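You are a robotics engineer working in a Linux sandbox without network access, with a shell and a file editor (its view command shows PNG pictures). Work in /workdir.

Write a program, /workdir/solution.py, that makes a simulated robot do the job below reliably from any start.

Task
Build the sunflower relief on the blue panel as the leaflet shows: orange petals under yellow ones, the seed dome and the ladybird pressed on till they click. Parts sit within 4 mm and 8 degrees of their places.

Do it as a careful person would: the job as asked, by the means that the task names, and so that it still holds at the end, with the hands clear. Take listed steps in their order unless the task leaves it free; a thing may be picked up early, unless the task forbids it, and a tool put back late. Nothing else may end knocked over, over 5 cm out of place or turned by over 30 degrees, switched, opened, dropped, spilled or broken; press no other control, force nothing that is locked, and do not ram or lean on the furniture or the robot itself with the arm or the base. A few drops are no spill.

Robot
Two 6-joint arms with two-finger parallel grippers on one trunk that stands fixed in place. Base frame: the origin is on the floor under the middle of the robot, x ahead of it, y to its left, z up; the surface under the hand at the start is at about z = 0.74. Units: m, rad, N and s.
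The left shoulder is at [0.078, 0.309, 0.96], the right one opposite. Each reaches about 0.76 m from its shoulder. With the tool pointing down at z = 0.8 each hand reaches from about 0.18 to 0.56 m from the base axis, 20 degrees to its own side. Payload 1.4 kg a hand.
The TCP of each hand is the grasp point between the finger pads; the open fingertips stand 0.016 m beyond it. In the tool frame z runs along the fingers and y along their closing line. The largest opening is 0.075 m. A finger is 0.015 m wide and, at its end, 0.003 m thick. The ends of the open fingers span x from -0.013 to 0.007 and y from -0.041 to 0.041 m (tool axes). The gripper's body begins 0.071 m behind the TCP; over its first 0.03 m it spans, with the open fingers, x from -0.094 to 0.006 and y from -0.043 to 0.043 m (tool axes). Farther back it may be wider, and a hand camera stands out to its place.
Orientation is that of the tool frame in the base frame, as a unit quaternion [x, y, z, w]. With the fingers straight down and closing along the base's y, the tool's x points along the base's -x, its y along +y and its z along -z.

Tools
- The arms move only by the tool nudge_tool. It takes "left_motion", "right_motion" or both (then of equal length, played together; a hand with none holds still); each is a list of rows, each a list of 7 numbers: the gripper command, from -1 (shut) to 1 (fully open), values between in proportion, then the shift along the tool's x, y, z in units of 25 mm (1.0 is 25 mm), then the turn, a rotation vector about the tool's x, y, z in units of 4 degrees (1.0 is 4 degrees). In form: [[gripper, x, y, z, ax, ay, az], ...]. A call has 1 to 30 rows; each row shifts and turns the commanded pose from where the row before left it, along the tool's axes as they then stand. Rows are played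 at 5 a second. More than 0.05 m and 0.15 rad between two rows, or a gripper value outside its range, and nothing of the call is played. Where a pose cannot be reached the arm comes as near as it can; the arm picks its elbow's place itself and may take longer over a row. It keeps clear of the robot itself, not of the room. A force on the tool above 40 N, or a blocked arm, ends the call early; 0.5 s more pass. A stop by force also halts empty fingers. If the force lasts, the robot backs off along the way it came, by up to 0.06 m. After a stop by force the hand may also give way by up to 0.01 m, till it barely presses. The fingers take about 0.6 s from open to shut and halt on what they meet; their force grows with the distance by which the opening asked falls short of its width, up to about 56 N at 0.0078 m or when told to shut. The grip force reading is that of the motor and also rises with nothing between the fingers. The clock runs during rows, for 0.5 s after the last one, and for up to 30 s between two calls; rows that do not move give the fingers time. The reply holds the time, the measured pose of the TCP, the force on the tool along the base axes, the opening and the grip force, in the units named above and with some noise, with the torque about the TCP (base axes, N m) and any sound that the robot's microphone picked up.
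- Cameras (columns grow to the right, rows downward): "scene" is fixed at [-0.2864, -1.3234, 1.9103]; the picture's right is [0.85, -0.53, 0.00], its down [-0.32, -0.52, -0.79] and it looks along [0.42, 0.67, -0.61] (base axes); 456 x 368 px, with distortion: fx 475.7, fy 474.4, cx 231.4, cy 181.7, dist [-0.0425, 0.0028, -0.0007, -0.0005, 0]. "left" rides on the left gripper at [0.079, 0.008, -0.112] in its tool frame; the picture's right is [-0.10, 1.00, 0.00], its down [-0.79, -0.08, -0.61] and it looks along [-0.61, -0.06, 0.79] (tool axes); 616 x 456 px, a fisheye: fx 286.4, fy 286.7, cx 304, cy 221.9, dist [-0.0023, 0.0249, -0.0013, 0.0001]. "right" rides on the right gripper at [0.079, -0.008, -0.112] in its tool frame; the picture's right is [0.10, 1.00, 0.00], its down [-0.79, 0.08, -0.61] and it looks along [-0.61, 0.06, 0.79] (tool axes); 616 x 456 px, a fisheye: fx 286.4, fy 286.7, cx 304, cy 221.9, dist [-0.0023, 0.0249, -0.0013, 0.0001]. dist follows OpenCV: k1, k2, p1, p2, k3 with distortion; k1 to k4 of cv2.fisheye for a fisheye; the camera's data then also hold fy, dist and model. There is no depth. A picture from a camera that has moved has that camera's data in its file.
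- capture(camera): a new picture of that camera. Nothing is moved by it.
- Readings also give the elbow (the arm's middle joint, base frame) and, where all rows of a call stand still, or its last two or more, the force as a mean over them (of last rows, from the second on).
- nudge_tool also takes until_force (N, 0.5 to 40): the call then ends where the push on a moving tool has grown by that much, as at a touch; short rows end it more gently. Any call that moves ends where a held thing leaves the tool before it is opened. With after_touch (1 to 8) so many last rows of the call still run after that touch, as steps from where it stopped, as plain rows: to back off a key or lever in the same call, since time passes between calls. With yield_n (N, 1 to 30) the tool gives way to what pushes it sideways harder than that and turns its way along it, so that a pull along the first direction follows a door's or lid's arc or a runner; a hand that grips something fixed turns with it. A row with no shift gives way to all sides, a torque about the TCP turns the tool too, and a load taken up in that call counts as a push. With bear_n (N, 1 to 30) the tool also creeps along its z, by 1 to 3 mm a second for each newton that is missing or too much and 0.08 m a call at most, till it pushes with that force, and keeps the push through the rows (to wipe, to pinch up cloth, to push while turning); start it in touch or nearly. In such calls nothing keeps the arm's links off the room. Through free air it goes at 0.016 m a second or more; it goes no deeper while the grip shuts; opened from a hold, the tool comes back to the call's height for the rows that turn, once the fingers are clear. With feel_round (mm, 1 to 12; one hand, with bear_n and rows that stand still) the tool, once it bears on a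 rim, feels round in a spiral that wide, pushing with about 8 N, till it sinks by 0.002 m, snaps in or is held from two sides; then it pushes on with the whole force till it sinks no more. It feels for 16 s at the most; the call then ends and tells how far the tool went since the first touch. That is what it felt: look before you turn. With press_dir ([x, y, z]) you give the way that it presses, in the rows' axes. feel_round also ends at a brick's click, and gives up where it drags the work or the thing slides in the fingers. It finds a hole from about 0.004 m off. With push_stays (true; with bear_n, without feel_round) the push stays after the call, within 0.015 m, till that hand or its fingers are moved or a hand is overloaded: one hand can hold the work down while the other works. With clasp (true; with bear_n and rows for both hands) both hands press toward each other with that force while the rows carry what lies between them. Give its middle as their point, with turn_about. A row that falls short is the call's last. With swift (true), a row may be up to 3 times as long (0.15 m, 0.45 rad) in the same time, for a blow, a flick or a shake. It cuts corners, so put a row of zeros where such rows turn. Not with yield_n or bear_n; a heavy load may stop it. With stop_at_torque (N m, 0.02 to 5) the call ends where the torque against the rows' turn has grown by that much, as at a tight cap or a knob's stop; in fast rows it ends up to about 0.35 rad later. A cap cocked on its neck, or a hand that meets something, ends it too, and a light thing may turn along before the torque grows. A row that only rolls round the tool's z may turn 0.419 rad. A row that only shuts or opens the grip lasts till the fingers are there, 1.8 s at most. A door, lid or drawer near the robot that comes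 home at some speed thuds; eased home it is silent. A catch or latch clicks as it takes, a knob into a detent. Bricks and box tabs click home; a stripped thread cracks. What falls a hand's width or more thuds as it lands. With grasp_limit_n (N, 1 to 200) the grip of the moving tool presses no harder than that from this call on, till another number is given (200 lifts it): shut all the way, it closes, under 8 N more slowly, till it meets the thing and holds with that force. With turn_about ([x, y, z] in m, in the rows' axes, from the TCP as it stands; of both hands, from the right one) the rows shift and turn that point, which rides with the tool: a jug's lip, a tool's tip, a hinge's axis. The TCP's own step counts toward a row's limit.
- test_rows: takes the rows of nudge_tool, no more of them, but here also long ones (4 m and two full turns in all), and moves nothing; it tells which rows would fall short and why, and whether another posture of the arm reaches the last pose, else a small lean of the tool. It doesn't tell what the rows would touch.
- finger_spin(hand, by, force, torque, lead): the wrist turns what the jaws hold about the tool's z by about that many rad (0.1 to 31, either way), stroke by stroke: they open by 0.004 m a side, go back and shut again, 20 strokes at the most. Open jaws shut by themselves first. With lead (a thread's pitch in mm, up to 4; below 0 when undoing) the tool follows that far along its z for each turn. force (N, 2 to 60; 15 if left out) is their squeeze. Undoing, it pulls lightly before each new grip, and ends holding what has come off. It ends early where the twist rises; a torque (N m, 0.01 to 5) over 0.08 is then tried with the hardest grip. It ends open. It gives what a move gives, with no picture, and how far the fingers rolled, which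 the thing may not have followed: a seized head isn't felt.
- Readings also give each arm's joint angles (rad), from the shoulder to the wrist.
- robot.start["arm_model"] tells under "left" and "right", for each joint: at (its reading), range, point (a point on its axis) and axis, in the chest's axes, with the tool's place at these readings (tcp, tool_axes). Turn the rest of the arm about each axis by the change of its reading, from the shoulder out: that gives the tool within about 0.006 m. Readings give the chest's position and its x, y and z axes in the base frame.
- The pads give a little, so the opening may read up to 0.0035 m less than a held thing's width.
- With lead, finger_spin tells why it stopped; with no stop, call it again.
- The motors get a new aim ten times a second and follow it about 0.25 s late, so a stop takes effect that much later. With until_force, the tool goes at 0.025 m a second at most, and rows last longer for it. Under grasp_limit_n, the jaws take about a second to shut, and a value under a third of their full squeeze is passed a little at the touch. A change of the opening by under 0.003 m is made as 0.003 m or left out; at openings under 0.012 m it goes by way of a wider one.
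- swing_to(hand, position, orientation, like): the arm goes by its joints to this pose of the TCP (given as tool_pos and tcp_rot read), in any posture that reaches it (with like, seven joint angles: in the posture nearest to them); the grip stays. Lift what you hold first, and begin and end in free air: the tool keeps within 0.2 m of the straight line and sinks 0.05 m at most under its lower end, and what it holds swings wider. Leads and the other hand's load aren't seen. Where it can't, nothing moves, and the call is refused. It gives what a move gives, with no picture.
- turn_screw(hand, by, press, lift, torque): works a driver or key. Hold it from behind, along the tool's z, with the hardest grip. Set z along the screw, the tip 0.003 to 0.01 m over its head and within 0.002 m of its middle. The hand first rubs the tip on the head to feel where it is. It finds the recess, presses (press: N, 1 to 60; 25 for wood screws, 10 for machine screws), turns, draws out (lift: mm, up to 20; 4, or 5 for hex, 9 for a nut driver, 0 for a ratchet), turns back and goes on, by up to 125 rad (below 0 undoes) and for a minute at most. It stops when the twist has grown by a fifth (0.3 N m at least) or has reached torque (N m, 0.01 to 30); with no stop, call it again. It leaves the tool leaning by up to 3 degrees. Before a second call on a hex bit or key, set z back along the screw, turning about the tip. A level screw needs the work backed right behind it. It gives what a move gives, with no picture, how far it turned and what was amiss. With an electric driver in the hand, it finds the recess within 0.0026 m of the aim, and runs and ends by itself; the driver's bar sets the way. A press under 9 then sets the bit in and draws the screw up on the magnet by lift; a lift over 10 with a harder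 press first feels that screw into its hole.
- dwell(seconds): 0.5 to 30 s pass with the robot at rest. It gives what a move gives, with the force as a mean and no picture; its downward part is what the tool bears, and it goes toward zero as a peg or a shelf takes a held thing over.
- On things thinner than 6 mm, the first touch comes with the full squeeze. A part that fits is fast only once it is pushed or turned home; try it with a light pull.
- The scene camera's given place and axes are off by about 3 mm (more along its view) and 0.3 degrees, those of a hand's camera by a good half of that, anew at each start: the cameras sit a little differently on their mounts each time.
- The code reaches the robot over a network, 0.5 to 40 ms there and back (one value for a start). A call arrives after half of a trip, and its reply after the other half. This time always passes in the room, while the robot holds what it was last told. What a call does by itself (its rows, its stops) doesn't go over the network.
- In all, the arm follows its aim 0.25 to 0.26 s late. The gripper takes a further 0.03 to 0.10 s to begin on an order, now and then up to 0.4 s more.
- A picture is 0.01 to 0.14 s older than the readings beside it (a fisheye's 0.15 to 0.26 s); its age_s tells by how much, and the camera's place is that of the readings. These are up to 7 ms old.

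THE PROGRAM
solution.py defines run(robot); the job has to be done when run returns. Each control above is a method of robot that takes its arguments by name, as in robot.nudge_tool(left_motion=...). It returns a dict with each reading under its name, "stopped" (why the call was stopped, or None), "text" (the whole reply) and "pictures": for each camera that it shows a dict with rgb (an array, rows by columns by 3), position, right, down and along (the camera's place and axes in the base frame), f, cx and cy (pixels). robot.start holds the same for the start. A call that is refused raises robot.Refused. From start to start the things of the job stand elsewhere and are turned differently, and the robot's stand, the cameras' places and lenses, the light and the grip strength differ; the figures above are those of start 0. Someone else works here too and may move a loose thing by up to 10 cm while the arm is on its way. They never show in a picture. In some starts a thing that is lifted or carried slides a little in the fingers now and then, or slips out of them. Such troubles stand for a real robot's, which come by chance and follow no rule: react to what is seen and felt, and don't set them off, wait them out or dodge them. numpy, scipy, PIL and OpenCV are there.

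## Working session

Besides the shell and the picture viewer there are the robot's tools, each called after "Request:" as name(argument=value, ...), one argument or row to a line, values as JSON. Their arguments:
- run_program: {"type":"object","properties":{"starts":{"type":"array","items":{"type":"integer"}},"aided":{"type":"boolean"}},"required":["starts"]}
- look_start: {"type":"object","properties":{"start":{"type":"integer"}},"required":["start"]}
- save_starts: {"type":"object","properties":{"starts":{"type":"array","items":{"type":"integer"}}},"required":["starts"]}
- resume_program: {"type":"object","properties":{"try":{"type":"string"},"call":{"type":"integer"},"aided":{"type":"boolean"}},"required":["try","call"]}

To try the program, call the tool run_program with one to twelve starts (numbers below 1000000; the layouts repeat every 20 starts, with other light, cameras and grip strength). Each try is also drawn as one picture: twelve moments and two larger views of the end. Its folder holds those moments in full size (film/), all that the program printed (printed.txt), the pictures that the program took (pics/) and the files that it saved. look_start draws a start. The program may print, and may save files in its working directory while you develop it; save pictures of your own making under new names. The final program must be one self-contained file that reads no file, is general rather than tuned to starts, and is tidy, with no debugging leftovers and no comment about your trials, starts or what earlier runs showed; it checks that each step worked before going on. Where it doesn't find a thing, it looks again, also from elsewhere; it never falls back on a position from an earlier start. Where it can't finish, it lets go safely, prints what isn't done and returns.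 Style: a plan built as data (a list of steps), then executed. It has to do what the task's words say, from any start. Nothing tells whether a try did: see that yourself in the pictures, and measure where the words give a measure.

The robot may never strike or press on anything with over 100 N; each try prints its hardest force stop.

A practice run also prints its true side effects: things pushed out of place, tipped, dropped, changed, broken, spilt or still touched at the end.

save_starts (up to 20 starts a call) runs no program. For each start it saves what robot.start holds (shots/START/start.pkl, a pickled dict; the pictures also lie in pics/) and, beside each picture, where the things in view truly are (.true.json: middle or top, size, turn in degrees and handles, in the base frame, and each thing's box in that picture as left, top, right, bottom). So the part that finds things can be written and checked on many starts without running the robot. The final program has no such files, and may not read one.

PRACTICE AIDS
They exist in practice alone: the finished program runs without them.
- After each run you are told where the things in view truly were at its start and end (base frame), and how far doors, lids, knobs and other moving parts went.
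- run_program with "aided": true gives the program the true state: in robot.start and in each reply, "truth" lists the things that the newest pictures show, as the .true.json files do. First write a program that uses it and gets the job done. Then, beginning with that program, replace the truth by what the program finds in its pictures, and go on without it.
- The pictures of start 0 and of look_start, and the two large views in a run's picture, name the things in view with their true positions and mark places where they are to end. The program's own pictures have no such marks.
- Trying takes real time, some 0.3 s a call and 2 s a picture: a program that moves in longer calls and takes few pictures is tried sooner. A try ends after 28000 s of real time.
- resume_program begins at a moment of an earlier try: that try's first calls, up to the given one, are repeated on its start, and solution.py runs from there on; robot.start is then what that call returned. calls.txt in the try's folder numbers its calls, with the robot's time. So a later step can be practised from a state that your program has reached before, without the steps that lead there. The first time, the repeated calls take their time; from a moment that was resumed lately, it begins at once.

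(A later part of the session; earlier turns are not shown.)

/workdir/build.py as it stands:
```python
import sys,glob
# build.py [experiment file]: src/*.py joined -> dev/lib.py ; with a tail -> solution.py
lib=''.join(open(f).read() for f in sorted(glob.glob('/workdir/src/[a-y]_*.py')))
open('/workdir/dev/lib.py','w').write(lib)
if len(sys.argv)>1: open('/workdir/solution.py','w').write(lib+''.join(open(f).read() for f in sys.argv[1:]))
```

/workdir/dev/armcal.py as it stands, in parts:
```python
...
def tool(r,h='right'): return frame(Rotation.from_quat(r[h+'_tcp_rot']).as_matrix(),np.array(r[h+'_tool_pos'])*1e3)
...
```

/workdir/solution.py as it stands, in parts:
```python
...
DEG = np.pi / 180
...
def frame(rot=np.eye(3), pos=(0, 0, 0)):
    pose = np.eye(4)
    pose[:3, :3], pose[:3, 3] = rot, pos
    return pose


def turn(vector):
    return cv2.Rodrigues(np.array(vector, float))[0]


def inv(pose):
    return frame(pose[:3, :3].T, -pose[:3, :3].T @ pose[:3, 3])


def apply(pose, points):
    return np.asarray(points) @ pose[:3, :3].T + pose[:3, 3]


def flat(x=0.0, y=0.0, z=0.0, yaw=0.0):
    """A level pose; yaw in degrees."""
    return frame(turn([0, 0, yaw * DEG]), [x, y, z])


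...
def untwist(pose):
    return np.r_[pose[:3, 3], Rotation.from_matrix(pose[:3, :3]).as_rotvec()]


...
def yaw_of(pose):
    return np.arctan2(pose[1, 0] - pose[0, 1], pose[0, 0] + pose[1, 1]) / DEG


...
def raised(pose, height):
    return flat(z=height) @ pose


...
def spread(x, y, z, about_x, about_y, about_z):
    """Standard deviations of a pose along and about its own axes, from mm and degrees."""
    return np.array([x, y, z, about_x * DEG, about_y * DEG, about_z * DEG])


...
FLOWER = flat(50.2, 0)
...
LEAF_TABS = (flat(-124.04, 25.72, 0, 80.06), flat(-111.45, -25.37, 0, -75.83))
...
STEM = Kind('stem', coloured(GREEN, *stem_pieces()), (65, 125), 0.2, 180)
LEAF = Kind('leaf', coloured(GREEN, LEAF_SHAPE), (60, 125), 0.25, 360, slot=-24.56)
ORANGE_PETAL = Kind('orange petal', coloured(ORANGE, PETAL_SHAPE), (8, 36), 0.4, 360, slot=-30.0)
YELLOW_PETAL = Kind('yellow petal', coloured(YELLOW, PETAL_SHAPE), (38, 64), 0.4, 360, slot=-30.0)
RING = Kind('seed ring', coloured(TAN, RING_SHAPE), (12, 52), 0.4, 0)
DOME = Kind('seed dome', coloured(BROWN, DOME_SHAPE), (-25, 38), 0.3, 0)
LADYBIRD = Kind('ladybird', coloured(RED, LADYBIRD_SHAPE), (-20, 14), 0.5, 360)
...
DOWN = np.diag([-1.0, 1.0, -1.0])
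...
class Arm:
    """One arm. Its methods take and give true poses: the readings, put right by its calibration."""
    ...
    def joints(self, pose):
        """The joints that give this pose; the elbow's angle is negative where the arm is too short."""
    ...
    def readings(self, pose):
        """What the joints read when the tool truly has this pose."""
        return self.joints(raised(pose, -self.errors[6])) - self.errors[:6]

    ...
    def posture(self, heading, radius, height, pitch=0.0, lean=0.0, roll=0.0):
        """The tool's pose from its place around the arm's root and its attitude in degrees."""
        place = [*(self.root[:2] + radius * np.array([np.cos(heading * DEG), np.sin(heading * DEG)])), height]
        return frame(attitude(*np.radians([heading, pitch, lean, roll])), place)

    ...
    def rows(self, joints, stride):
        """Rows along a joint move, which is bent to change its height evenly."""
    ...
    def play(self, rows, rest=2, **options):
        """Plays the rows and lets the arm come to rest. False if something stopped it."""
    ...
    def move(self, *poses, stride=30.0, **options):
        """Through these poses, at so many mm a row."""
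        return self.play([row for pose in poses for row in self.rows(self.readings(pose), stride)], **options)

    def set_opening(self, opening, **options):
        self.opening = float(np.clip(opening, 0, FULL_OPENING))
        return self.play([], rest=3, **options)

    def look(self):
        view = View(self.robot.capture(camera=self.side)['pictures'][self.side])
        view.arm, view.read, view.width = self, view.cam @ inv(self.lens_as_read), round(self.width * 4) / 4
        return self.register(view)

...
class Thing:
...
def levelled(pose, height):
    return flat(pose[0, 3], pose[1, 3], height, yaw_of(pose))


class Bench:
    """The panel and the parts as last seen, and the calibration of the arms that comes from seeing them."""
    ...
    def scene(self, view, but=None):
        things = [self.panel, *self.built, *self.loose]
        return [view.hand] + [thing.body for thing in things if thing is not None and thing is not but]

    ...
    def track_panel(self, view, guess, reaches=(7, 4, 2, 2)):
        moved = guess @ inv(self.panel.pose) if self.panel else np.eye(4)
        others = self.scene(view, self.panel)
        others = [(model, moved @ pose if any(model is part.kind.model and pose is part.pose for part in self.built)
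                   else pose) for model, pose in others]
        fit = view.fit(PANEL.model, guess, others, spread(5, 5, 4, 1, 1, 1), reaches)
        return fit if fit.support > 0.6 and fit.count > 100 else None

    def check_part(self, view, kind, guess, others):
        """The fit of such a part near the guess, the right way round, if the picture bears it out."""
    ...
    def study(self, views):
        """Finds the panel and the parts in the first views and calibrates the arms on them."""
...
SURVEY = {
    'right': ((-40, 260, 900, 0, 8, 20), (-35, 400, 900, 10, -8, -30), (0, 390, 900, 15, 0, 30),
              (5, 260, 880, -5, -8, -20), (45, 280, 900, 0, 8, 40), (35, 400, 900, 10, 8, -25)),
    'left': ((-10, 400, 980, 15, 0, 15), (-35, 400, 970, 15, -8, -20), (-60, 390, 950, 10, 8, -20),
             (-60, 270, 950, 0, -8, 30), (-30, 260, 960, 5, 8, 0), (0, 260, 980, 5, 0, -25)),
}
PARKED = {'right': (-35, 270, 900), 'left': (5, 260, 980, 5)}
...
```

View /workdir/start0/pics/000_scene.png

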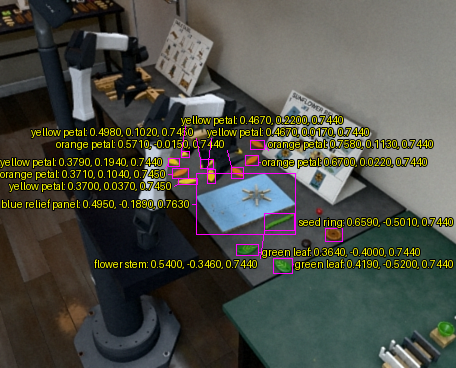

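View /workdir/start0/pics/000_right.png

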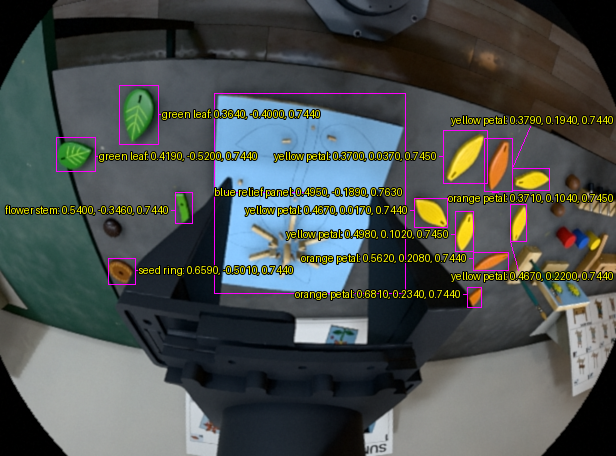

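```bash
cd /workdir; cat dev/ds.py; cat up.py; cat tab.py; ls runs runs/008_start4 runs/008_start4/pics | head -60; cat runs/008_start4/printed.txt
```

```text
from lib import *
import pickle,time,sys
np.set_printoptions(precision=2,suppress=True,linewidth=170)
par5,poses5=pickle.load(open('/workdir/dev/cal5.pkl','rb'))
def tpose(t):
    if 'panel' in t['name']: return flat(t['centre'][0]*1e3,t['centre'][1]*1e3,752,t['yaw']+90)
    return flat(t['centre'][0]*1e3,t['centre'][1]*1e3,740,t['yaw']+90*('stem' in t['name']))
def dataset(s):
    st,L=pickle.load(open(f'/workdir/runs/005_start{s}/log.pkl','rb'))
    P=tpose([t for t in st['truth'] if 'panel' in t['name']][0]); out=[]
    for i,(r,k) in enumerate(L):
        v=View(k['pictures']['right']); v.read=v.cam; v.cam=P@inv(poses5[s,i]); v.r=r; out.append(v)
    return st,P,out
def tile(v,M,w=(45,25),sc=7,g=1.3):
    gx,gy=np.meshgrid(np.arange(-w[0],w[0],1/sc),np.arange(w[1],-w[1],-1/sc)); return np.clip(sample(v.rgb,v.project(apply(M,np.stack([gx,gy,0*gx],-1))),cv2.INTER_CUBIC)*g,0,255).astype(np.uint8)[...,::-1].copy()
def crop(v,p,r=25,sc=6,gam=.7,pts=None):
    u=v.project(np.array(p,float)); M=np.array([[1/sc,0,u[0]-r],[0,1/sc,u[1]-r]])
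    im=cv2.warpAffine(v.rgb,M,(2*r*sc,2*r*sc),flags=cv2.INTER_CUBIC|cv2.WARP_INVERSE_MAP)
    im=(255*(im.clip(0,255)/255)**gam).astype(np.uint8)[...,::-1].copy()
    if pts is not None:
        for q in (v.project(pts)-u+r)*sc: cv2.circle(im,(int(round(q[0])),int(round(q[1]))),1,(255,0,255),-1)
    return im[::-1,::-1]
def mont(tiles,n,out='/workdir/v/a.png'):
    tiles=list(tiles)
    while len(tiles)%n: tiles.append(tiles[0]*0)
    cv2.imwrite(out,np.vstack([np.hstack(tiles[i:i+n]) for i in range(0,len(tiles),n)]))
def handmask(v):
    cv2.fillPoly(v.free,[np.array([[222,165],[242,165],[232,295],[362,300],[362,178],[385,178],[485,300],[430,456],[170,456],[105,300]])],0)
class Replay:
    def __init__(s,path): s.start,s.log=pickle.load(open(path,'rb')); s.i=0
    def __getattr__(s,n):
        def f(**k):
            while s.log[s.i][0]!=n: s.i+=1
            s.i+=1; return s.log[s.i-1][2]
        return f
def surveyed(path):
    robot=Replay(path); arms=[Arm(robot,s) for s in ('right','left')]; B=Bench(arms); views=[]
    for n,k,r in robot.log:
        if len(views)==12: break
        if n=='nudge_tool':
            for a in arms: a.take(r)
        if n=='capture': views.append(arms[k['camera']=='left'].look())
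    return robot,arms,B,views
import sys,cv2,numpy as np
# up.py out scale [rot] files...
out,sc,rot=sys.argv[1],float(sys.argv[2]),int(sys.argv[3])
ims=[]
for f in sys.argv[4:]:
    crop=None
    if ':' in f: f,c=f.split(':'); crop=[int(x) for x in c.split(',')]
    im=cv2.imread(f)
    if crop: im=im[crop[1]:crop[3],crop[0]:crop[2]]
    if rot: im=im[::-1,::-1]
    ims.append(cv2.resize(im,None,fx=sc,fy=sc,interpolation=cv2.INTER_CUBIC))
n=2 if len(ims)<=4 else 3
if len(ims)==1:n=1
while len(ims)%n: ims.append(ims[0]*0)
cv2.imwrite(out,np.vstack([np.hstack(ims[i:i+n]) for i in range(0,len(ims),n)]))
import json,glob,numpy as np
names=set()
for i in range(20):
    T={}
    for c in ['scene','right','left']:
        for t in json.load(open(f'shots/{i}/pics/000_{c}.true.json'))['things']:
            T[(t['name'],tuple(t['centre']))]=t
    s=''
    for (n,c),t in T.items():
        names.add((n,tuple(t['size']),tuple(sorted(t.keys()))))
        s+=f"{n.split()[0][:2]}{n.split()[-1][:2]}({c[0]:.2f},{c[1]:.2f},{t['yaw']:.0f}) "
    print(i,s)
for n in sorted(names): print(n)
runs:
002_start1
003_start6
004_start6
005_start16
005_start5
005_start6
005_start8
006_start5
007_start5
008_start12
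008_start3
008_start4
008_start7

runs/008_start4:
calls.txt
film
film.png
log.pkl
pics
printed.txt
solution.py

runs/008_start4/pics:
000_left.json
000_left.png
000_right.json
000_right.png
000_scene.json
000_scene.png
002_right.json
002_right.png
005_right.json
005_right.png
007_right.json
007_right.png
010_right.json
010_right.png
012_right.json
012_right.png
015_right.json
015_right.png
019_left.json
019_left.png
021_left.json
021_left.png
023_left.json
023_left.png
026_left.json
026_left.png
028_left.json
028_left.png
031_left.json
031_left.png
035_right.json
035_right.png
037_right.json
037_right.png
039_right.json
study 24.22030520439148 18 [array([ 1.48, -1.08, -0.39, -2.11, -0.75,  4.14, -1.37]), array([ 1.25, -0.48,  0.33,  0.84,  1.9 , -1.66,  1.52])]
```

```bash
cd /workdir; cat dev/small.py; cat dev/t11.py; cat dev/t12.py; python tab.py | head -20 | cut -c1-420
```

```text
from cal5 import *
from armcal import tool
par,poses=pickle.load(open('cal5.pkl','rb'))
S,lines,edge=model(par); sol=[Solid(s,WOOD) for s in S]; base=[Solid(np.vstack([edge,edge-[0,0,.05]]),BLUE)]
def fit(v,M,reaches):
  for reach in reaches:
    eye=inv(M)[:3,3]; X=[];D=[];K=[]
    for k,P in [(0,s.points[s.rim(eye)]) for s in sol]+[(1,l) for l in lines]+[(2,edge)]:
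        P=np.vstack([P,P[:1]]); a,f=along(P,eye,(2 if k==0 else 4)/286); X.append(P[a]+f[:,None]*(P[a+1]-P[a])); D.append(unit(P[a+1]-P[a])); K.append(np.full(len(a),k))
    X,D,K=map(np.concatenate,(X,D,K)); uv,n=normals(v,M,X,D); a,b,seen=sides(v,[(M,sol+base)],M,X,uv,n)
    off,ok=step_edges(v,uv,n,a,b,reach); o2,ok2=dark_lines(v,uv,n,reach)
    off=np.where(K==1,o2,off); ok=seen&np.where(K==1,ok2&(a==BLUE)&(b==BLUE),ok&(a!=b)&((a==BLUE)|(b==BLUE)))
    X,uv,n,off=[z[ok] for z in (X,uv,n,off)]
    gX=np.stack([((v.project(apply(M,X+.01*e))-uv)*n).sum(1)/.01 for e in np.eye(3)],1); Jp=np.c_[gX,np.cross(X,gX)]; e=off
    for sc in (reach/2,reach/4,max(.25,reach/8)):
        w=1/(1+(e/sc)**2); A=Jp.T@(Jp*w[:,None])+np.diag([.01]*3+[100]*3); d=np.linalg.solve(A,Jp.T@(w*off)); e=off-Jp@d
    M=M@twist(d)
  return M
if __name__=='__main__':
  L=pickle.load(open('../runs/004_start6/log.pkl','rb')); M=None
  st,L5=load(6); Ts=[]
  for j,(tag,r) in enumerate(L):
    if tag!='cap': continue
    v=View(r['pictures']['right']); T=tool(L[j-1][1]); mount=inv(T)@v.read
    if M is None:
        i=11; M=inv(v.read)@L5[i][1].read@poses[6,i]; M=fit(v,M,[10,6,4,3]); m0=mount
    M=fit(v,M,[6,3,2]); Tt=inv(M)@inv(m0)
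    if not Ts: T0,Tt0=T,Tt
    Ts.append(1); a=untwist(inv(T0)@T); b=untwist(inv(Tt0)@Tt)
    print(L[j-2][0][:10].ljust(10),a[:3],b[:3],'diff',(b-a)[:3],np.degrees(b-a)[3:])
  st,L=pickle.load(open('../runs/007_start5/log.pkl','rb')); st5,L5=load(5); M=None
  for r,k in L[9:]:
    v=View(k['pictures']['right']); T=tool(r); mount=inv(T)@v.read
    v.free=v.round.astype(np.float32); cv2.fillPoly(v.free,[np.array([[295,175],[315,175],[440,300],[440,456],[180,456],[180,300]])],0)
    if M is None: i=5; M=inv(v.read)@L5[i][1].read@poses[5,i]; M=fit(v,M,[15,10,6,4,3]); m0=mount; T0=T; Tt0=inv(M)@inv(m0)
    else: M=inv(v.read)@pr@M
    pr=v.read; M=fit(v,M,[6,3,2]); Tt=inv(M)@inv(m0);a=untwist(inv(T0)@T); b=untwist(inv(Tt0)@Tt)
    print(r['right_mean force'][2],a[:3],'diff',(b-a)[:3],np.degrees(b-a)[3:],'tip',apply(Tt,[[6.5,0,16],[-5,0,16]]).ravel())
from ds import *
D={}
for s in [4,7,12,3]:
    robot,arms,B,views=surveyed(f'../runs/008_start{s}/log.pkl')
    B.search_parts=lambda v,k:[]
    B.study(views); R=arms[0]; rows=[]; P=None
    v=R.look(); f=B.track_panel(v,B.panel.pose) or B.search_panel(v); P=f.pose
    for i,l in enumerate(robot.log):
        if l[0]!='aim': continue
        v=R.look(); f=B.track_panel(v,P)
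        if not f: print('lost',s,i); continue
        rows.append((l[1],R.joints(v.read),R.readings(P@inv(f.pose)@v.tool),R.joints(l[2]),robot.log[i-1][2]['right_mean force']+[0,0,0]))
    D[s]=np.array(rows)
pickle.dump(D,open('small.pkl','wb'))
W,H=280,200; im=np.full((4*H,6*W,3),255,np.uint8)
for c,(s,A) in zip([(255,0,0),(0,150,0),(0,0,255),(0,0,0)],D.items()):
    cmd,rd,tr=A[:,0]*1e3,A[:,1]*1e3,A[:,2]*1e3
    for j in range(6):
        for r,(x,y,sx,sy) in enumerate([((cmd[1:,j]-rd[:-1,j]),(rd[1:,j]-rd[:-1,j]),4,3),((rd[1:,j]-rd[:-1,j]),(cmd-rd)[1:,j],4,6),((rd[1:,j]-rd[:-1,j]),(tr-rd-(tr-rd).mean(0))[1:,j],4,15),((cmd-rd)[1:,j],(tr-rd-(tr-rd).mean(0))[1:,j],8,15)]):
            o=np.array([W*j+W//2,H*r+H//2]); cv2.rectangle(im,o-[W//2,H//2],o+[W//2,H//2],(0,0,0)); cv2.line(im,o-[W//2,0],o+[W//2,0],(200,200,200)); cv2.line(im,o-[0,H//2],o+[0,H//2],(200,200,200))
            for k in range(-15,16,5):
                if abs(k*sy)<H/2: cv2.putText(im,str(k),o+[-W//2+2,-k*sy+3],0,.3,(0,0,0))
            for a,b in zip(x,y): cv2.circle(im,(int(o[0]+np.clip(a*sx,-W/2,W/2)),int(o[1]-np.clip(b*sy,-H/2,H/2))),2,c,-1)
cv2.imwrite('../v/a.png',im)
from ds import *
D=pickle.load(open('small.pkl','rb')); robot=Replay('../runs/008_start4/log.pkl'); R=Arm(robot,'right')
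def tip(q): return apply(R.links(q)[2],[0,0,12])
for s,A in D.items():
    cmd,rd,tr=A[:,0],A[:,1],A[:,2]; Z=turn([0,0,cmd[:,0].mean()])
    P=lambda Q: np.array([tip(q) for q in Q])@Z
    c,r,t=P(cmd),P(rd),P(tr)
    print(s,'cmd-read mean',(c-r).mean(0),'sd',(c-r).std(0),'true-read sd',(t-r).std(0),'cmd-true sd',(c-t).std(0),'cmd sd',c.std(0))
    g=(cmd[1:]-rd[:-1]); X=np.c_[g,np.tanh(g/.006)*.006,np.ones(len(g))*.001,np.diff(cmd,axis=0)]
    for y in (np.diff(r,axis=0),np.diff(t,axis=0)):
        b=np.linalg.lstsq(X,y,rcond=None)[0]; print('    resid',(y-X@b).std(0)*np.sqrt(len(X)/(len(X)-X.shape[1])))
    y=np.diff(rd,axis=0); e=(y-X@np.linalg.lstsq(X,y,rcond=None)[0])*1e3
    if s==4: print(np.corrcoef(e.T),e.std(0))
0 blpa(0.49,-0.19,-93) orpe(0.57,-0.01,-85) orpe(0.68,0.23,-175) orpe(0.56,0.21,-59) orpe(0.37,0.10,8) orpe(0.67,0.02,17) orpe(0.76,0.11,-81) yepe(0.37,0.04,159) yepe(0.38,0.19,105) yepe(0.47,0.02,-119) yepe(0.50,0.10,17) yepe(0.47,0.22,-159) grle(0.36,-0.40,-18) grle(0.42,-0.52,102) flst(0.54,-0.35,-86) seri(0.66,-0.50,119) 
1 blpa(0.41,-0.18,-89) orpe(0.33,-0.03,-22) orpe(0.44,0.05,-173) orpe(0.46,0.16,-179) orpe(0.29,0.12,13) orpe(0.66,0.08,-13) orpe(0.58,0.00,-21) yepe(0.27,0.05,169) yepe(0.32,0.19,167) yepe(0.48,-0.01,-180) yepe(0.40,0.10,-1) yepe(0.49,0.23,23) yepe(0.60,0.25,22) grle(0.31,-0.43,1) grle(0.55,-0.36,-125) flst(0.34,-0.33,85) 
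2 blpa(0.47,-0.12,-91) orpe(0.33,0.02,6) orpe(0.48,0.17,-88) orpe(0.54,0.17,92) orpe(0.72,0.15,135) orpe(0.60,0.09,-169) orpe(0.34,0.30,-20) yepe(0.32,0.08,177) yepe(0.32,0.21,-166) yepe(0.43,0.06,-10) yepe(0.37,0.15,4) yepe(0.53,0.03,0) yepe(0.54,0.28,24) grle(0.37,-0.32,-14) grle(0.31,-0.41,178) flst(0.58,-0.42,93) 
3 blpa(0.41,-0.09,-91) orpe(0.34,0.07,-8) orpe(0.31,0.28,-79) orpe(0.41,0.32,167) orpe(0.28,0.21,2) orpe(0.60,0.35,147) orpe(0.51,0.17,149) yepe(0.28,0.14,-160) yepe(0.27,0.36,-1) yepe(0.38,0.14,-22) yepe(0.39,0.23,-8) yepe(0.48,0.08,-3) yepe(0.56,0.26,164) grle(0.29,-0.35,56) grle(0.52,-0.26,-150) flst(0.35,-0.23,98) 
4 blpa(0.51,-0.28,-90) orpe(0.73,-0.05,-121) orpe(0.48,0.11,-101) orpe(0.37,0.02,-98) orpe(0.36,-0.12,-172) orpe(0.61,-0.06,-180) orpe(0.59,0.11,57) yepe(0.47,-0.07,-178) yepe(0.36,0.13,-2) yepe(0.47,-0.12,-5) yepe(0.62,0.02,177) yepe(0.57,-0.13,6) yepe(0.74,0.13,125) grle(0.38,-0.51,27) grle(0.43,-0.59,163) flst(0.48,-0.42,-85) 
5 blpa(0.39,-0.23,-91) orpe(0.25,-0.04,-112) orpe(0.56,0.19,151) orpe(0.25,0.20,159) orpe(0.26,0.04,-2) orpe(0.46,-0.01,177) orpe(0.41,0.10,-173) yepe(0.36,0.04,5) yepe(0.24,0.12,13) yepe(0.35,-0.06,110) yepe(0.43,0.17,167) yepe(0.44,-0.09,1) yepe(0.57,0.06,-61) grle(0.28,-0.46,-14) grle(0.30,-0.53,178) flst(0.27,-0.38,-96) 
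6 blpa(0.36,-0.17,-88) orpe(0.23,-0.01,2) orpe(0.37,0.04,-173) orpe(0.33,0.21,89) orpe(0.24,0.14,152) orpe(0.55,0.12,92) orpe(0.47,0.12,-3) yepe(0.26,0.06,-179) yepe(0.23,0.26,-2) yepe(0.37,-0.02,2) yepe(0.36,0.11,-141) yepe(0.49,0.00,-26) yepe(0.41,0.21,-155) grle(0.22,-0.41,55) grle(0.60,-0.41,-80) flst(0.25,-0.33,-88) 
7 blpa(0.41,-0.12,-90) orpe(0.26,0.03,-2) orpe(0.43,0.10,-163) orpe(0.37,0.33,96) orpe(0.27,0.17,-41) orpe(0.67,0.14,167) orpe(0.52,0.28,100) yepe(0.32,0.08,176) yepe(0.26,0.27,59) yepe(0.42,0.03,-9) yepe(0.50,0.18,20) yepe(0.53,0.10,173) yepe(0.62,0.25,-115) grle(0.27,-0.38,-5) grle(0.57,-0.39,101) flst(0.30,-0.29,-87) 
8 blpa(0.36,-0.12,-91) orpe(0.22,0.03,2) orpe(0.59,0.11,168) orpe(0.26,0.28,-21) orpe(0.23,0.20,11) orpe(0.46,0.11,-3) orpe(0.63,0.19,-161) yepe(0.21,0.13,170) yepe(0.31,0.14,-83) yepe(0.35,0.03,-1) yepe(0.42,0.28,-157) yepe(0.53,0.03,3) yepe(0.50,0.20,-163) grle(0.50,-0.37,92) grle(0.33,-0.45,-18) flst(0.27,-0.32,153) 
9 blpa(0.43,-0.13,-89) orpe(0.27,0.02,-15) orpe(0.28,0.17,167) orpe(0.42,0.28,-26) orpe(0.38,0.21,-169) orpe(0.54,0.08,-176) orpe(0.68,0.16,88) yepe(0.27,0.09,4) yepe(0.28,0.27,-132) yepe(0.41,0.07,-30) yepe(0.48,0.15,177) yepe(0.51,0.03,10) yepe(0.54,0.22,155) grle(0.32,-0.34,-177) grle(0.44,-0.42,-62) flst(0.29,-0.28,-88) 
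10 blpa(0.36,-0.23,-87) orpe(0.21,0.15,17) orpe(0.32,-0.05,-164) orpe(0.33,0.24,-96) orpe(0.25,0.08,-12) orpe(0.63,0.07,-67) orpe(0.50,0.11,-171) yepe(0.22,-0.01,51) yepe(0.37,0.01,177) yepe(0.42,-0.07,170) yepe(0.38,0.09,-127) yepe(0.53,0.20,-35) yepe(0.48,0.03,-18) grle(0.24,-0.42,-54) grle(0.21,-0.55,175) flst(0.29,-0.57,168) 
11 blpa(0.46,-0.12,-90) orpe(0.32,0.04,-4) orpe(0.44,0.11,177) orpe(0.45,0.22,-171) orpe(0.33,0.17,2) orpe(0.60,0.09,152) orpe(0.59,0.16,0) yepe(0.30,0.11,174) yepe(0.41,0.29,161) yepe(0.45,0.04,-24) yepe(0.45,0.16,0) yepe(0.56,0.03,2) yepe(0.67,0.25,106) grle(0.42,-0.36,9) grle(0.48,-0.44,-167) flst(0.44,-0.28,-79) 
12 blpa(0.39,-0.22,-89) orpe(0.28,-0.06,4) orpe(0.40,-0.01,-172) orpe(0.37,0.16,75) orpe(0.27,0.09,-15) orpe(0.51,-0.01,162) orpe(0.51,0.06,-3) yepe(0.26,0.02,160) yepe(0.28,0.17,-110) yepe(0.39,-0.08,-5) yepe(0.38,0.06,-153) yepe(0.53,-0.07,-5) yepe(0.55,0.15,60) grle(0.37,-0.55,139) grle(0.26,-0.49,-86) flst(0.35,-0.37,-94) 
13 blpa(0.35,-0.23,-90) orpe(0.46,0.03,73) orpe(0.38,-0.01,176) orpe(0.35,0.17,134) orpe(0.27,0.04,-164) orpe(0.58,0.05,177) orpe(0.21,0.11,2) yepe(0.23,-0.04,9) yepe(0.22,0.19,-169) yepe(0.36,-0.06,-6) yepe(0.56,0.21,-25) yepe(0.47,-0.07,1) yepe(0.48,0.12,173) grle(0.21,-0.49,1) grle(0.41,-0.49,3) flst(0.28,-0.40,76) 
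14 blpa(0.40,-0.27,-89) orpe(0.32,-0.11,11) orpe(0.39,-0.05,-169) orpe(0.40,0.13,-178) orpe(0.28,0.13,41) orpe(0.40,0.03,27) orpe(0.49,-0.04,5) yepe(0.28,-0.06,178) yepe(0.26,0.02,78) yepe(0.59,-0.09,87) yepe(0.67,0.14,28) yepe(0.51,-0.11,6) yepe(0.49,0.04,-82) grle(0.40,-0.51,-5) grle(0.27,-0.57,-162) flst(0.31,-0.42,-100) 
15 blpa(0.42,-0.08,-88) orpe(0.26,0.07,-2) orpe(0.41,0.16,179) orpe(0.45,0.29,98) orpe(0.28,0.23,9) orpe(0.58,0.15,169) orpe(0.52,0.21,-4) yepe(0.32,0.13,-178) yepe(0.29,0.31,129) yepe(0.40,0.08,-3) yepe(0.39,0.21,2) yepe(0.53,0.09,-11) yepe(0.63,0.25,15) grle(0.42,-0.24,177) grle(0.29,-0.33,-71) flst(0.23,-0.30,-177) 
16 blpa(0.33,-0.23,-90) orpe(0.27,-0.07,1) orpe(0.41,0.01,-162) orpe(0.31,0.12,168) orpe(0.23,0.06,8) orpe(0.51,-0.08,-5) orpe(0.41,0.13,73) yepe(0.29,-0.02,179) yepe(0.32,0.18,173) yepe(0.57,0.04,-52) yepe(0.21,0.18,-50) yepe(0.38,-0.09,3) yepe(0.67,0.02,-170) grle(0.19,-0.48,-77) grle(0.29,-0.57,-166) flst(0.41,-0.40,-95) 
17 blpa(0.48,-0.17,-90) orpe(0.39,-0.01,-3) orpe(0.50,0.03,179) orpe(0.43,0.24,-3) orpe(0.59,0.11,-173) orpe(0.61,0.05,175) orpe(0.73,0.12,73) yepe(0.38,0.04,178) yepe(0.35,0.16,-92) yepe(0.50,-0.02,-3) yepe(0.47,0.13,-122) yepe(0.64,-0.01,1) yepe(0.58,0.19,-150) grle(0.48,-0.46,-16) grle(0.35,-0.48,-177) flst(0.62,-0.37,-6) 
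18 blpa(0.40,-0.18,-89) orpe(0.27,-0.03,2) orpe(0.41,0.04,-175) orpe(0.52,0.14,-134) orpe(0.27,0.12,-19) orpe(0.51,0.03,174) orpe(0.32,0.24,3) yepe(0.27,0.03,-169) yepe(0.30,0.18,-171) yepe(0.41,-0.02,171) yepe(0.40,0.15,113) yepe(0.51,-0.02,0) yepe(0.42,0.24,4) grle(0.34,-0.42,3) grle(0.25,-0.47,-176) flst(0.32,-0.35,91) 
19 blpa(0.36,-0.24,-90) orpe(0.23,-0.08,2) orpe(0.34,-0.07,165) orpe(0.34,0.15,24) orpe(0.23,0.07,-4) orpe(0.52,-0.08,-92) orpe(0.50,0.05,-3) yepe(0.35,0.01,-172) yepe(0.21,0.02,-174) yepe(0.45,-0.05,-114) yepe(0.36,0.08,-18) yepe(0.60,0.15,112) yepe(0.46,0.15,165) grle(0.30,-0.53,177) grle(0.21,-0.52,-55) flst(0.27,-0.39,94) 
```

```bash
cd /workdir; cat > exp/rec.py <<'E'


import pickle,time,traceback
class Rec:
    def __init__(s,robot): s.r=robot; s.start=robot.start; s.log=[]; s.Refused=robot.Refused
    def __getattr__(s,n):
        def f(**k):
            r=getattr(s.r,n)(**k); s.log.append((n,k,r)); return r
        return f
    def save(s): pickle.dump((s.start,s.log),open('log.pkl','wb'))
np.set_printoptions(precision=1,suppress=True,linewidth=170)
def six(T): u=untwist(T); return np.r_[u[:3],u[3:]/DEG]
E
cat > exp/e2.py <<'E'
GX={LEAF:(-8,41.7),ORANGE_PETAL:(1.5,30.8),YELLOW_PETAL:(1.5,30.8),STEM:(0,12.4),RING:(0,57.2),DOME:(0,34),LADYBIRD:(0,21.9)}
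def grip(kind,turned,tilt):
    pose=frame(turn([0,0,(turned-7.9*(kind is STEM))*DEG])@turn([0,-tilt*DEG,0])@DOWN)
    tips=apply(pose,[(6.5,0,16),(-6,0,16)])
    return frame(pose[:3,:3],pose[:3,3]+[GX[kind][0],0,0]-np.r_[tips.mean(0)[:2],tips[:,2].min()])
def lagged(arm,*poses,lag,stride=30,**o):
    return arm.play([row for p in poses for row in arm.rows(arm.readings(p)+lag,stride)],**o)
def lag_of(arm): return arm.joints(arm.aim)-arm.joints(arm.read)
def pick(B,arm,thing,g):
    kind=thing.kind; arm.opening=min(75,GX[kind][1]+16); T=thing.pose@g
    arm.move(frame(arm.pose[:3,:3],[*arm.pose[:2,3],max(arm.pose[2,3],830)]),raised(T,70),raised(T,25))
    v=arm.look(); fit=B.check_part(v,kind,thing.pose,B.scene(v,thing))
    if not fit: print('not seen'); return None
    print(' pre',six(inv(thing.pose)@fit.pose),round(fit.support,2),fit.slot)
    if abs(yaw_of(inv(thing.pose)@fit.pose))>90 and kind.slot: thing.pose=levelled(fit.pose,740); return None
    if not kind.slot and kind is not STEM: P=flat(*fit.pose[:3,3],yaw_of(thing.pose))
    else: P=levelled(fit.pose,fit.pose[2,3])
    T=P@g; lag=lag_of(arm)*.7
    lagged(arm,raised(T,12),raised(T,-2),lag=lag,stride=8,rest=3)
    print(' down',six(arm.pose@inv(g)@inv(P))[3:],apply(inv(P)@arm.pose@inv(g),[0,0,0]),arm.force)
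    arm.set_opening(0); w=arm.width
    lagged(arm,raised(T,70),lag=lag); v=arm.look(); B.loose.remove(thing)
    fit=v.fit(kind.model,v.tool@inv(g),B.scene(v),spread(3,1,2,1,4,4),(7,4,2,2))
    print(' held',round(w,1),round(arm.width,1),six(g@inv(v.tool)@fit.pose),round(fit.support,2),fit.count)
    return inv(fit.pose)@v.tool
def measure(B,arm,kind,g,seat,key,tag):
    v=arm.look(); held=Thing(kind,v.tool@inv(g)); B.loose.append(held)
    pf=B.track_panel(v,B.panel.pose); B.loose.remove(held)
    if pf:
        for t in B.built: t.pose=pf.pose@inv(B.panel.pose)@t.pose
        B.panel.pose=pf.pose
    else: print('panel lost')
    fit=v.fit(kind.model,held.pose,B.scene(v),spread(1,.5,1,1,2,2),(4,2,2))
    rel=inv(B.panel.pose@seat)@fit.pose
    print(' ',tag.ljust(6),apply(rel,key)-key,six(rel)[3:],'hand',six(g@inv(v.tool)@fit.pose),'%.2f %.2f'%(fit.support,pf.support if pf else 0),arm.force,len(arm.robot.log))
    return inv(fit.pose)@v.tool,apply(rel,key)-key
def place(B,arm,kind,g,seat,top):
    key=np.array([kind.slot or 0,0,0.])
    T=lambda h: raised(B.panel.pose@seat@g,h)
    arm.move(T(60),T(top+16)); g,e=measure(B,arm,kind,g,seat,key,'high')
    lag=lag_of(arm)*.7
    lagged(arm,T(top+3),lag=lag,stride=5); g,e=measure(B,arm,kind,g,seat,key,'low')
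    for i in range(2):
        if np.abs(e[:2]).max()<.6: break
        lag=.5*lag+.5*lag_of(arm)
        lagged(arm,T(top+9),T(top+3),lag=lag,stride=5); g,e=measure(B,arm,kind,g,seat,key,'low')
    lag=lag_of(arm)
    lagged(arm,T(top-4),lag=lag,stride=2.5,rest=3); g,e=measure(B,arm,kind,g,seat,key,'touch')
    for r in (1.5,3):
        if e[2]<top-2: break
        lagged(arm,*[flat(r*np.cos(a)*a/12.6,r*np.sin(a)*a/12.6)@T(top-4) for a in np.arange(1,25)*.7],T(top-4),lag=lag,stride=9,rest=3); g2,e=measure(B,arm,kind,g,seat,key,'wiggle')
    lagged(arm,T(-3),lag=lag,stride=2.5,rest=3); g,e=measure(B,arm,kind,g,seat,key,'home')
    if e[2]>1: lagged(arm,T(-12),lag=lag,stride=2.5,rest=3); g,e=measure(B,arm,kind,g,seat,key,'push'); print(arm.reply['text'][-150:] if 'click' in arm.reply['text'] else '')
    P=arm.pose; lagged(arm,P,lag=0*lag)
    arm.set_opening(GX[kind][1]+5); arm.move(raised(P,15),raised(P,50),stride=12)
    v=arm.look(); pf=B.track_panel(v,B.panel.pose)
    fit=v.fit(kind.model,pf.pose@seat,B.scene(v),spread(2,2,3,3,3,4),(7,4,2,2))
    print('  left',six(inv(pf.pose@seat)@fit.pose),round(fit.support,2)); B.built.append(Thing(kind,B.panel.pose@inv(pf.pose)@fit.pose))
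def job(robot):
    R,L=arms=[Arm(robot,s) for s in ('right','left')]; B=Bench(arms); views=[]
    for arm in arms:
        for p in SURVEY[arm.side]:
            arm.move(arm.posture(*p)); views.append(arm.look())
        arm.move(arm.posture(*PARKED[arm.side]))
    B.study(views); n=lambda t:sum(s[1] is t for s in B.sightings)
    B.loose=[t for t in B.loose if n(t)>1]
    print([(t.kind.name[:4],n(t)) for t in B.loose])
    seats=[(LEAF,a@flat(24.56),8) for a in LEAF_TABS]+[(ORANGE_PETAL,FLOWER@flat(yaw=a)@flat(53),8) for a in (30,150,90)]
    for kind,seat,top in seats:
        c=[(min(R.room(t.pose@g),R.room(B.panel.pose@seat@g),.3)-abs(tilt)*.005,t,g,turned,tilt) for t in B.loose if t.kind is kind for turned in (0,180) for tilt in range(-30,31,5) for g in [grip(kind,turned,tilt)]]
        if not c: continue
        room,t,g,turned,tilt=max(c,key=lambda c:c[0]); print(kind.name,round(room,2),turned,tilt)
        if room<-.05: continue
        g=pick(B,R,t,g)
        if g is not None: place(B,R,kind,g,seat,top)
def run(robot):
    robot=Rec(robot)
    try: job(robot)
    except Exception: print(traceback.format_exc())
    robot.save()
E
python build.py exp/rec.py exp/e2.py; python -c "import ast;ast.parse(open('solution.py').read())"
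```

```text
(no output)
```

Request:
run_program(
  starts=[16,19],
  aided=true,
)

```text
start 16: the program ran to its end; ended at 143 s after 95 calls; force stops 1, the hardest at 40 N; side effects: none; picture: runs/009_start16/film.png
truly, at the start (base frame, m): blue relief panel middle [0.334, -0.234, 0.763], turned -90.0 degrees; orange petal middle [0.271, -0.068, 0.745], turned 1.0 degrees; orange petal middle [0.412, 0.007, 0.745], turned -162.0 degrees; orange petal middle [0.314, 0.117, 0.745], turned 168.0 degrees; orange petal middle [0.227, 0.055, 0.745], turned 8.0 degrees; orange petal middle [0.505, -0.078, 0.744], turned -5.0 degrees; orange petal middle [0.408, 0.134, 0.744], turned 73.0 degrees; yellow petal middle [0.292, -0.016, 0.745], turned 179.0 degrees; yellow petal middle [0.322, 0.184, 0.744], turned 173.0 degrees; yellow petal middle [0.57, 0.035, 0.744], turned -52.0 degrees; yellow petal middle [0.213, 0.181, 0.744], turned -50.0 degrees; yellow petal middle [0.375, -0.088, 0.744], turned 3.0 degrees; yellow petal middle [0.673, 0.024, 0.744], turned -170.0 degrees; green leaf middle [0.192, -0.484, 0.744], turned -77.0 degrees; green leaf middle [0.286, -0.575, 0.744], turned -166.0 degrees; flower stem middle [0.407, -0.397, 0.744], turned -95.0 degrees
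truly, at the end (base frame, m): blue relief panel middle [0.334, -0.234, 0.763], turned -90.0 degrees; orange petal middle [0.383, -0.181, 0.756], turned 91.0 degrees; orange petal middle [0.339, -0.207, 0.756], turned 148.0 degrees; orange petal middle [0.314, 0.117, 0.745], turned 168.0 degrees; orange petal middle [0.227, 0.055, 0.745], turned 8.0 degrees; orange petal middle [0.43, -0.208, 0.756], turned 30.0 degrees; orange petal middle [0.408, 0.134, 0.744], turned 73.0 degrees; yellow petal middle [0.292, -0.016, 0.745], turned 179.0 degrees; yellow petal middle [0.322, 0.184, 0.744], turned 173.0 degrees; yellow petal middle [0.57, 0.035, 0.744], turned -52.0 degrees; yellow petal middle [0.213, 0.181, 0.744], turned -50.0 degrees; yellow petal middle [0.375, -0.088, 0.744], turned 3.0 degrees; yellow petal middle [0.673, 0.024, 0.744], turned -170.0 degrees; green leaf middle [0.192, -0.484, 0.744], turned -77.0 degrees; green leaf middle [0.286, -0.575, 0.744], turned -166.0 degrees; flower stem middle [0.407, -0.397, 0.744], turned -95.0 degrees
 0. ] 0.90 0.98 [ 8.4  3.5 -2.6] 34
  low    [ 3.9  7.  23.7] [ 0.1  2.2 -1.4] hand [ 0.7  0.2 -0.8 -0.3  0.8 -0.2] 0.95 0.89 [ 3.7  2.  -1.4] 37
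  low    [ 3.3 -0.6 21.6] [-0.7 -1.4 -0.6] hand [ 0.3 -0.1 -0.3 -0.4 -0.6 -0.2] 0.96 0.88 [0.6 0.7 0.5] 39
  low    [ 0.3 -0.9 16.7] [-1.  -0.8 -0. ] hand [-0.4 -0.1  0.1 -0.6 -0.3  0.2] 0.92 0.91 [-1.  -0.3  1.1] 41
  touch  [0.3 0.  4.9] [-0.7  0.   0.2] hand [ 0.1 -0.   0.1 -0.4  0.2  0.2] 0.91 0.94 [-0.3 -0.1  0.8] 43
  home   [0.9 0.2 0.2] [-0.4 -0.2  0.1] hand [ 0.2  0.1 -0.2  0.1 -0.1 -0.1] 0.93 0.94 [-0.1  0.5  3.6] 45
  left [ 0.1 -0.4 -0.3 -0.3  0.9 -0.5] 0.95
orange petal 0.3 180 0
 pre [-2.7  1.3  5.6  0.  -0.6 -0.1] 0.95 1.8178401
 down [ 0.1 -0.5 -0.2] [ 0.8 -0.1  4.1] [-0.5 -0.3  0.8]
 held 29.8 29.8 [-1.8  0.  -4.   0.1 -1.7  0.3] 0.89 96
  high   [-2.7 -5.2 44.5] [-0.7  0.7 -0.4] hand [-0.7 -0.   0.1  0.2 -0.3 -0.3] 0.94 0.97 [0.1 0.4 1. ] 57
  low    [ 2.   1.2 18.5] [-0.4  0.3 -0.5] hand [ 0.1  0.   0.5  0.  -0.   0. ] 0.82 0.95 [-0.1  0.1  1.1] 59
  low    [ 1.2  1.1 12.1] [ 0.  -0.6  0.1] hand [ 0.1  0.   0.3 -0.1 -0.4  0.1] 0.81 0.95 [-0.8  0.3  0.6] 61
  low    [-1.3  0.9 11.8] [ 0.2 -0.1 -0.2] hand [ 0.1  0.1  0.3  0.1 -0.1 -0.1] 0.79 0.96 [0.2 0.4 0.1] 63
  touch  [-0.6  0.9  7.2] [-0.  -0.1 -0.3] hand [-0.   0.   0.2  0.  -0.  -0.1] 0.77 0.94 [ 0.7 -0.   2.7] 65
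  wiggle [ 0.4 -0.2  3. ] [-0.   0.3  0.2] hand [ 0.1 -0.   0.1 -0.1 -0.2  0.1] 0.83 0.95 [-1.5 -0.6  0. ] 67
  home   [ 0.3 -0.3  0.5] [ 0.1 -0.9  0.3] hand [ 0.1 -0.1 -0.3  0.  -1.5  0.2] 0.85 0.93 [-0.4 -0.5  3.4] 69
  left [ 0.  -1.1  0.7  0.2 -1.9 -2.4] 0.9
orange petal 0.3 0 0
 pre [ 4.   1.3  0.5  0.1  0.6 -0.4] 0.92 2.1849113
 down [ 0.1 -0.3 -0.1] [-0.3  0.2  3.3] [-0.2 -0.1  1.2]
 held 29.5 29.5 [ 0.8 -0.1 -1.7 -0.2  1.5  0.9] 0.9 98
  high   [ 2.6 -2.3 40. ] [-1.1 -0.8 -0.4] hand [ 0.1  0.1 -0.4  0.2 -0.5  0.1] 0.95 0.88 [-0.7 -0.   1.1] 81
  low    [-1.   1.8 16.5] [0.1 1.1 0. ] hand [-0.4 -0.1  0.8 -0.2  1.3  0.1] 0.93 0.90 [-1.9 -0.7  0.2] 83
  low    [-0.2 -0.3 15.6] [-0.2  1.2 -0.1] hand [-0.5 -0.1  0.7  0.1  1.  -0.1] 0.87 0.89 [-0.3  0.3  1. ] 85
  touch  [-0.5 -0.1  5.3] [-0.5 -0.5  0. ] hand [ 0.2 -0.  -0.3 -0.3 -0.8  0. ] 0.82 0.93 [0.1 0.2 1.1] 87
  home   [-0.1 -0.   1.5] [-1.  -0.5 -0.1] hand [ 0.5  0.  -0.4 -0.8 -0.2 -0.2] 0.83 0.94 [-1.8 -0.7  4.2] 89
  push   [-0.  -0.1  1.4] [-0.5  0.7 -0.1] hand [-0.1 -0.  -0.  -0.3  0.8  0. ] 0.89 0.94 [-3.6 -1.4  9.2] 91

  left [ 0.1  0.4  0.5 -1.2  2.2  0.6] 0.99

start 19: the program ran to its end; ended at 137 s after 93 calls; force stops 0; side effects: none; picture: runs/009_start19/film.png
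truly, at the start (base frame, m): blue relief panel middle [0.356, -0.243, 0.763], turned -90.0 degrees; orange petal middle [0.231, -0.081, 0.745], turned 2.0 degrees; orange petal middle [0.345, -0.072, 0.745], turned 165.0 degrees; orange petal middle [0.338, 0.155, 0.744], turned 24.0 degrees; orange petal middle [0.231, 0.073, 0.745], turned -4.0 degrees; orange petal middle [0.517, -0.076, 0.744], turned -92.0 degrees; orange petal middle [0.501, 0.052, 0.745], turned -3.0 degrees; yellow petal middle [0.346, 0.006, 0.744], turned -172.0 degrees; yellow petal middle [0.215, 0.017, 0.745], turned -174.0 degrees; yellow petal middle [0.445, -0.053, 0.744], turned -114.0 degrees; yellow petal middle [0.362, 0.079, 0.745], turned -18.0 degrees; yellow petal middle [0.604, 0.154, 0.744], turned 112.0 degrees; yellow petal middle [0.463, 0.154, 0.745], turned 165.0 degrees; green leaf middle [0.303, -0.526, 0.744], turned 177.0 degrees; green leaf middle [0.212, -0.515, 0.744], turned -55.0 degrees; flower stem middle [0.27, -0.392, 0.744], turned 94.0 degrees
truly, at the end (base frame, m): blue relief panel middle [0.355, -0.243, 0.763], turned -90.0 degrees; orange petal middle [0.451, -0.217, 0.756], turned 30.0 degrees; orange petal middle [0.359, -0.216, 0.756], turned 150.0 degrees; orange petal middle [0.338, 0.155, 0.744], turned 24.0 degrees; orange petal middle [0.231, 0.073, 0.745], turned -4.0 degrees; orange petal middle [0.517, -0.076, 0.744], turned -92.0 degrees; orange petal middle [0.501, 0.052, 0.745], turned -3.0 degrees; yellow petal middle [0.346, 0.006, 0.744], turned -172.0 degrees; yellow petal middle [0.215, 0.017, 0.745], turned -174.0 degrees; yellow petal middle [0.445, -0.053, 0.744], turned -114.0 degrees; yellow petal middle [0.362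, 0.079, 0.745], turned -18.0 degrees; yellow petal middle [0.604, 0.154, 0.744], turned 112.0 degrees; yellow petal middle [0.463, 0.154, 0.745], turned 165.0 degrees; green leaf middle [0.236, -0.192, 0.756], turned 80.0 degrees; green leaf middle [0.212, -0.515, 0.744], turned -55.0 degrees; flower stem middle [0.27, -0.392, 0.744], turned 94.0 degrees
5566
 down [ 0.1 -0.2  0.1] [-0.8 -0.   1.8] [-0.5  0.8  3.3]
 held 40.6 40.6 [-0.3  0.1 -1.8 -0.  -1.4 -0.4] 1.0 119
  high   [-1.6  2.5 30.9] [-0.1 -0.3  0.1] hand [-0.2  0.  -0.   0.1 -0.5 -0. ] 0.92 0.95 [-0.9  0.7  1.3] 35
  low    [-0.3  0.7 10.9] [-0.2 -0.1 -0. ] hand [ 0.  -0.  -0.1 -0.1  0.2 -0. ] 0.95 0.95 [-0.1 -0.2  1.2] 37
  low    [ 0.7  0.  10.3] [0.2 0.3 0.3] hand [-0.  -0.  -0.2 -0.   0.3  0.2] 0.95 0.95 [-0.2 -0.7  2. ] 39
  low    [ 0.6  1.4 11.3] [0.4 0.3 0.1] hand [-0.   0.   0.1  0.1  0.  -0.2] 0.96 0.95 [ 0.3 -0.4  0.4] 41
  touch  [0.4 0.4 5.2] [ 0.  -0.1 -0.1] hand [-0.   0.  -0.1 -0.1 -0.1 -0. ] 0.96 0.94 [ 0.4 -0.5  0.9] 43
  home   [ 0.6  0.4 -0.3] [ 0.1 -0.8 -0.1] hand [ 0.   0.   0.1 -0.  -0.5 -0. ] 0.92 0.95 [-2.7 -2.5  9.4] 45
  left [ 0.6  0.4  0.   0.3 -0.8 -0.1] 0.98
orange petal 0.3 0 0
 pre [2.9 0.5 1.3 0.  0.6 0.1] 0.7 -0.0058903694
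 down [ 0.  -0.3  0.2] [-0.2  0.9  1.8] [-0.6  0.3  1.2]
 held 29.4 29.4 [ 3.5  0.3 -3.5 -0.1  0.5 -0.4] 0.82 69
  high   [ 3.6  3.1 20.2] [-0.4  0.5 -0.2] hand [ 0.3 -0.1  0.1 -0.3  0.7 -0.4] 0.91 0.90 [0.1 0.4 0.9] 57
  low    [-2.9  1.1  7.9] [-0.1 -0.5  0.1] hand [-0.3 -0.1  0.  -0.2 -0.9  0. ] 0.93 0.92 [ 2.6  1.1 -0.7] 59
  low    [-0.2 -0.  12.9] [-1.1  0.2  0.3] hand [-0.  -0.1  0.2 -1.   0.5  0.3] 0.97 0.91 [-2.2  0.1  0.8] 61
  touch  [-0.1  0.1  6.8] [-0.7  0.6  0.1] hand [ 0.  -0.1  0.2 -0.4  0.4 -0. ] 0.90 0.93 [-1.2  0.   1. ] 63
  wiggle [ 0.4 -0.1  2.4] [-0.4  0.7 -0.1] hand [-0.  -0.   0.1 -0.4  0.3 -0. ] 0.91 0.95 [-0.6  0.2 -0.4] 65
  home   [ 0.4 -0.   0.5] [-0.4  0.5 -0.1] hand [ 0.1  0.   0.1 -0.4  0.3 -0. ] 0.92 0.95 [-0.3 -0.3  2.4] 67
  left [ 0.3 -0.2 -0.6 -0.4  1.1 -0.3] 0.98
orange petal 0.3 180 0
 pre [-2.8 -1.4  1.7  0.  -0.8 -0.2] 0.94 1.9639385
 down [ 0.2 -0.1  0. ] [ 1.2 -1.   1.8] [-1.2 -0.4  4.3]
 held 29.8 29.8 [-2.3 -0.1 -2.7  0.1 -1.   0.2] 0.86 90
  high   [-1.9 -1.3 32.5] [ 0.2 -0.3 -0.6] hand [-0.7  0.1  0.3  0.2 -0.5 -0.2] 0.90 0.96 [0.1 0.  0.6] 79
  low    [ 0.2  0.7 12.2] [ 0.2 -0.1 -0.2] hand [-0.1  0.   0.2  0.1  0.1  0. ] 0.83 0.95 [-0.4 -0.7  1.3] 81
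  low    [-0.3 -0.1 12. ] [ 0.1 -0.1  0.2] hand [ 0.1 -0.   0.1  0.2 -0.2  0.1] 0.80 0.93 [-0.1 -0.3  1. ] 83
  touch  [0.1 0.  3.7] [ 0.2 -0.6  0.2] hand [ 0.2  0.   0.4  0.1 -0.5  0.1] 0.87 0.92 [-0.4 -0.5  1.2] 85
  home   [0.3 0.  0.6] [ 0.1 -0.9  0.2] hand [ 0.2  0.  -0.   0.  -0.5  0. ] 0.85 0.94 [ 1.8 -0.   5.1] 87
  left [ 0.5  0.2  0.6 -0.4 -1.8  0. ] 0.88
orange petal 0.3 0 0
not seen
```

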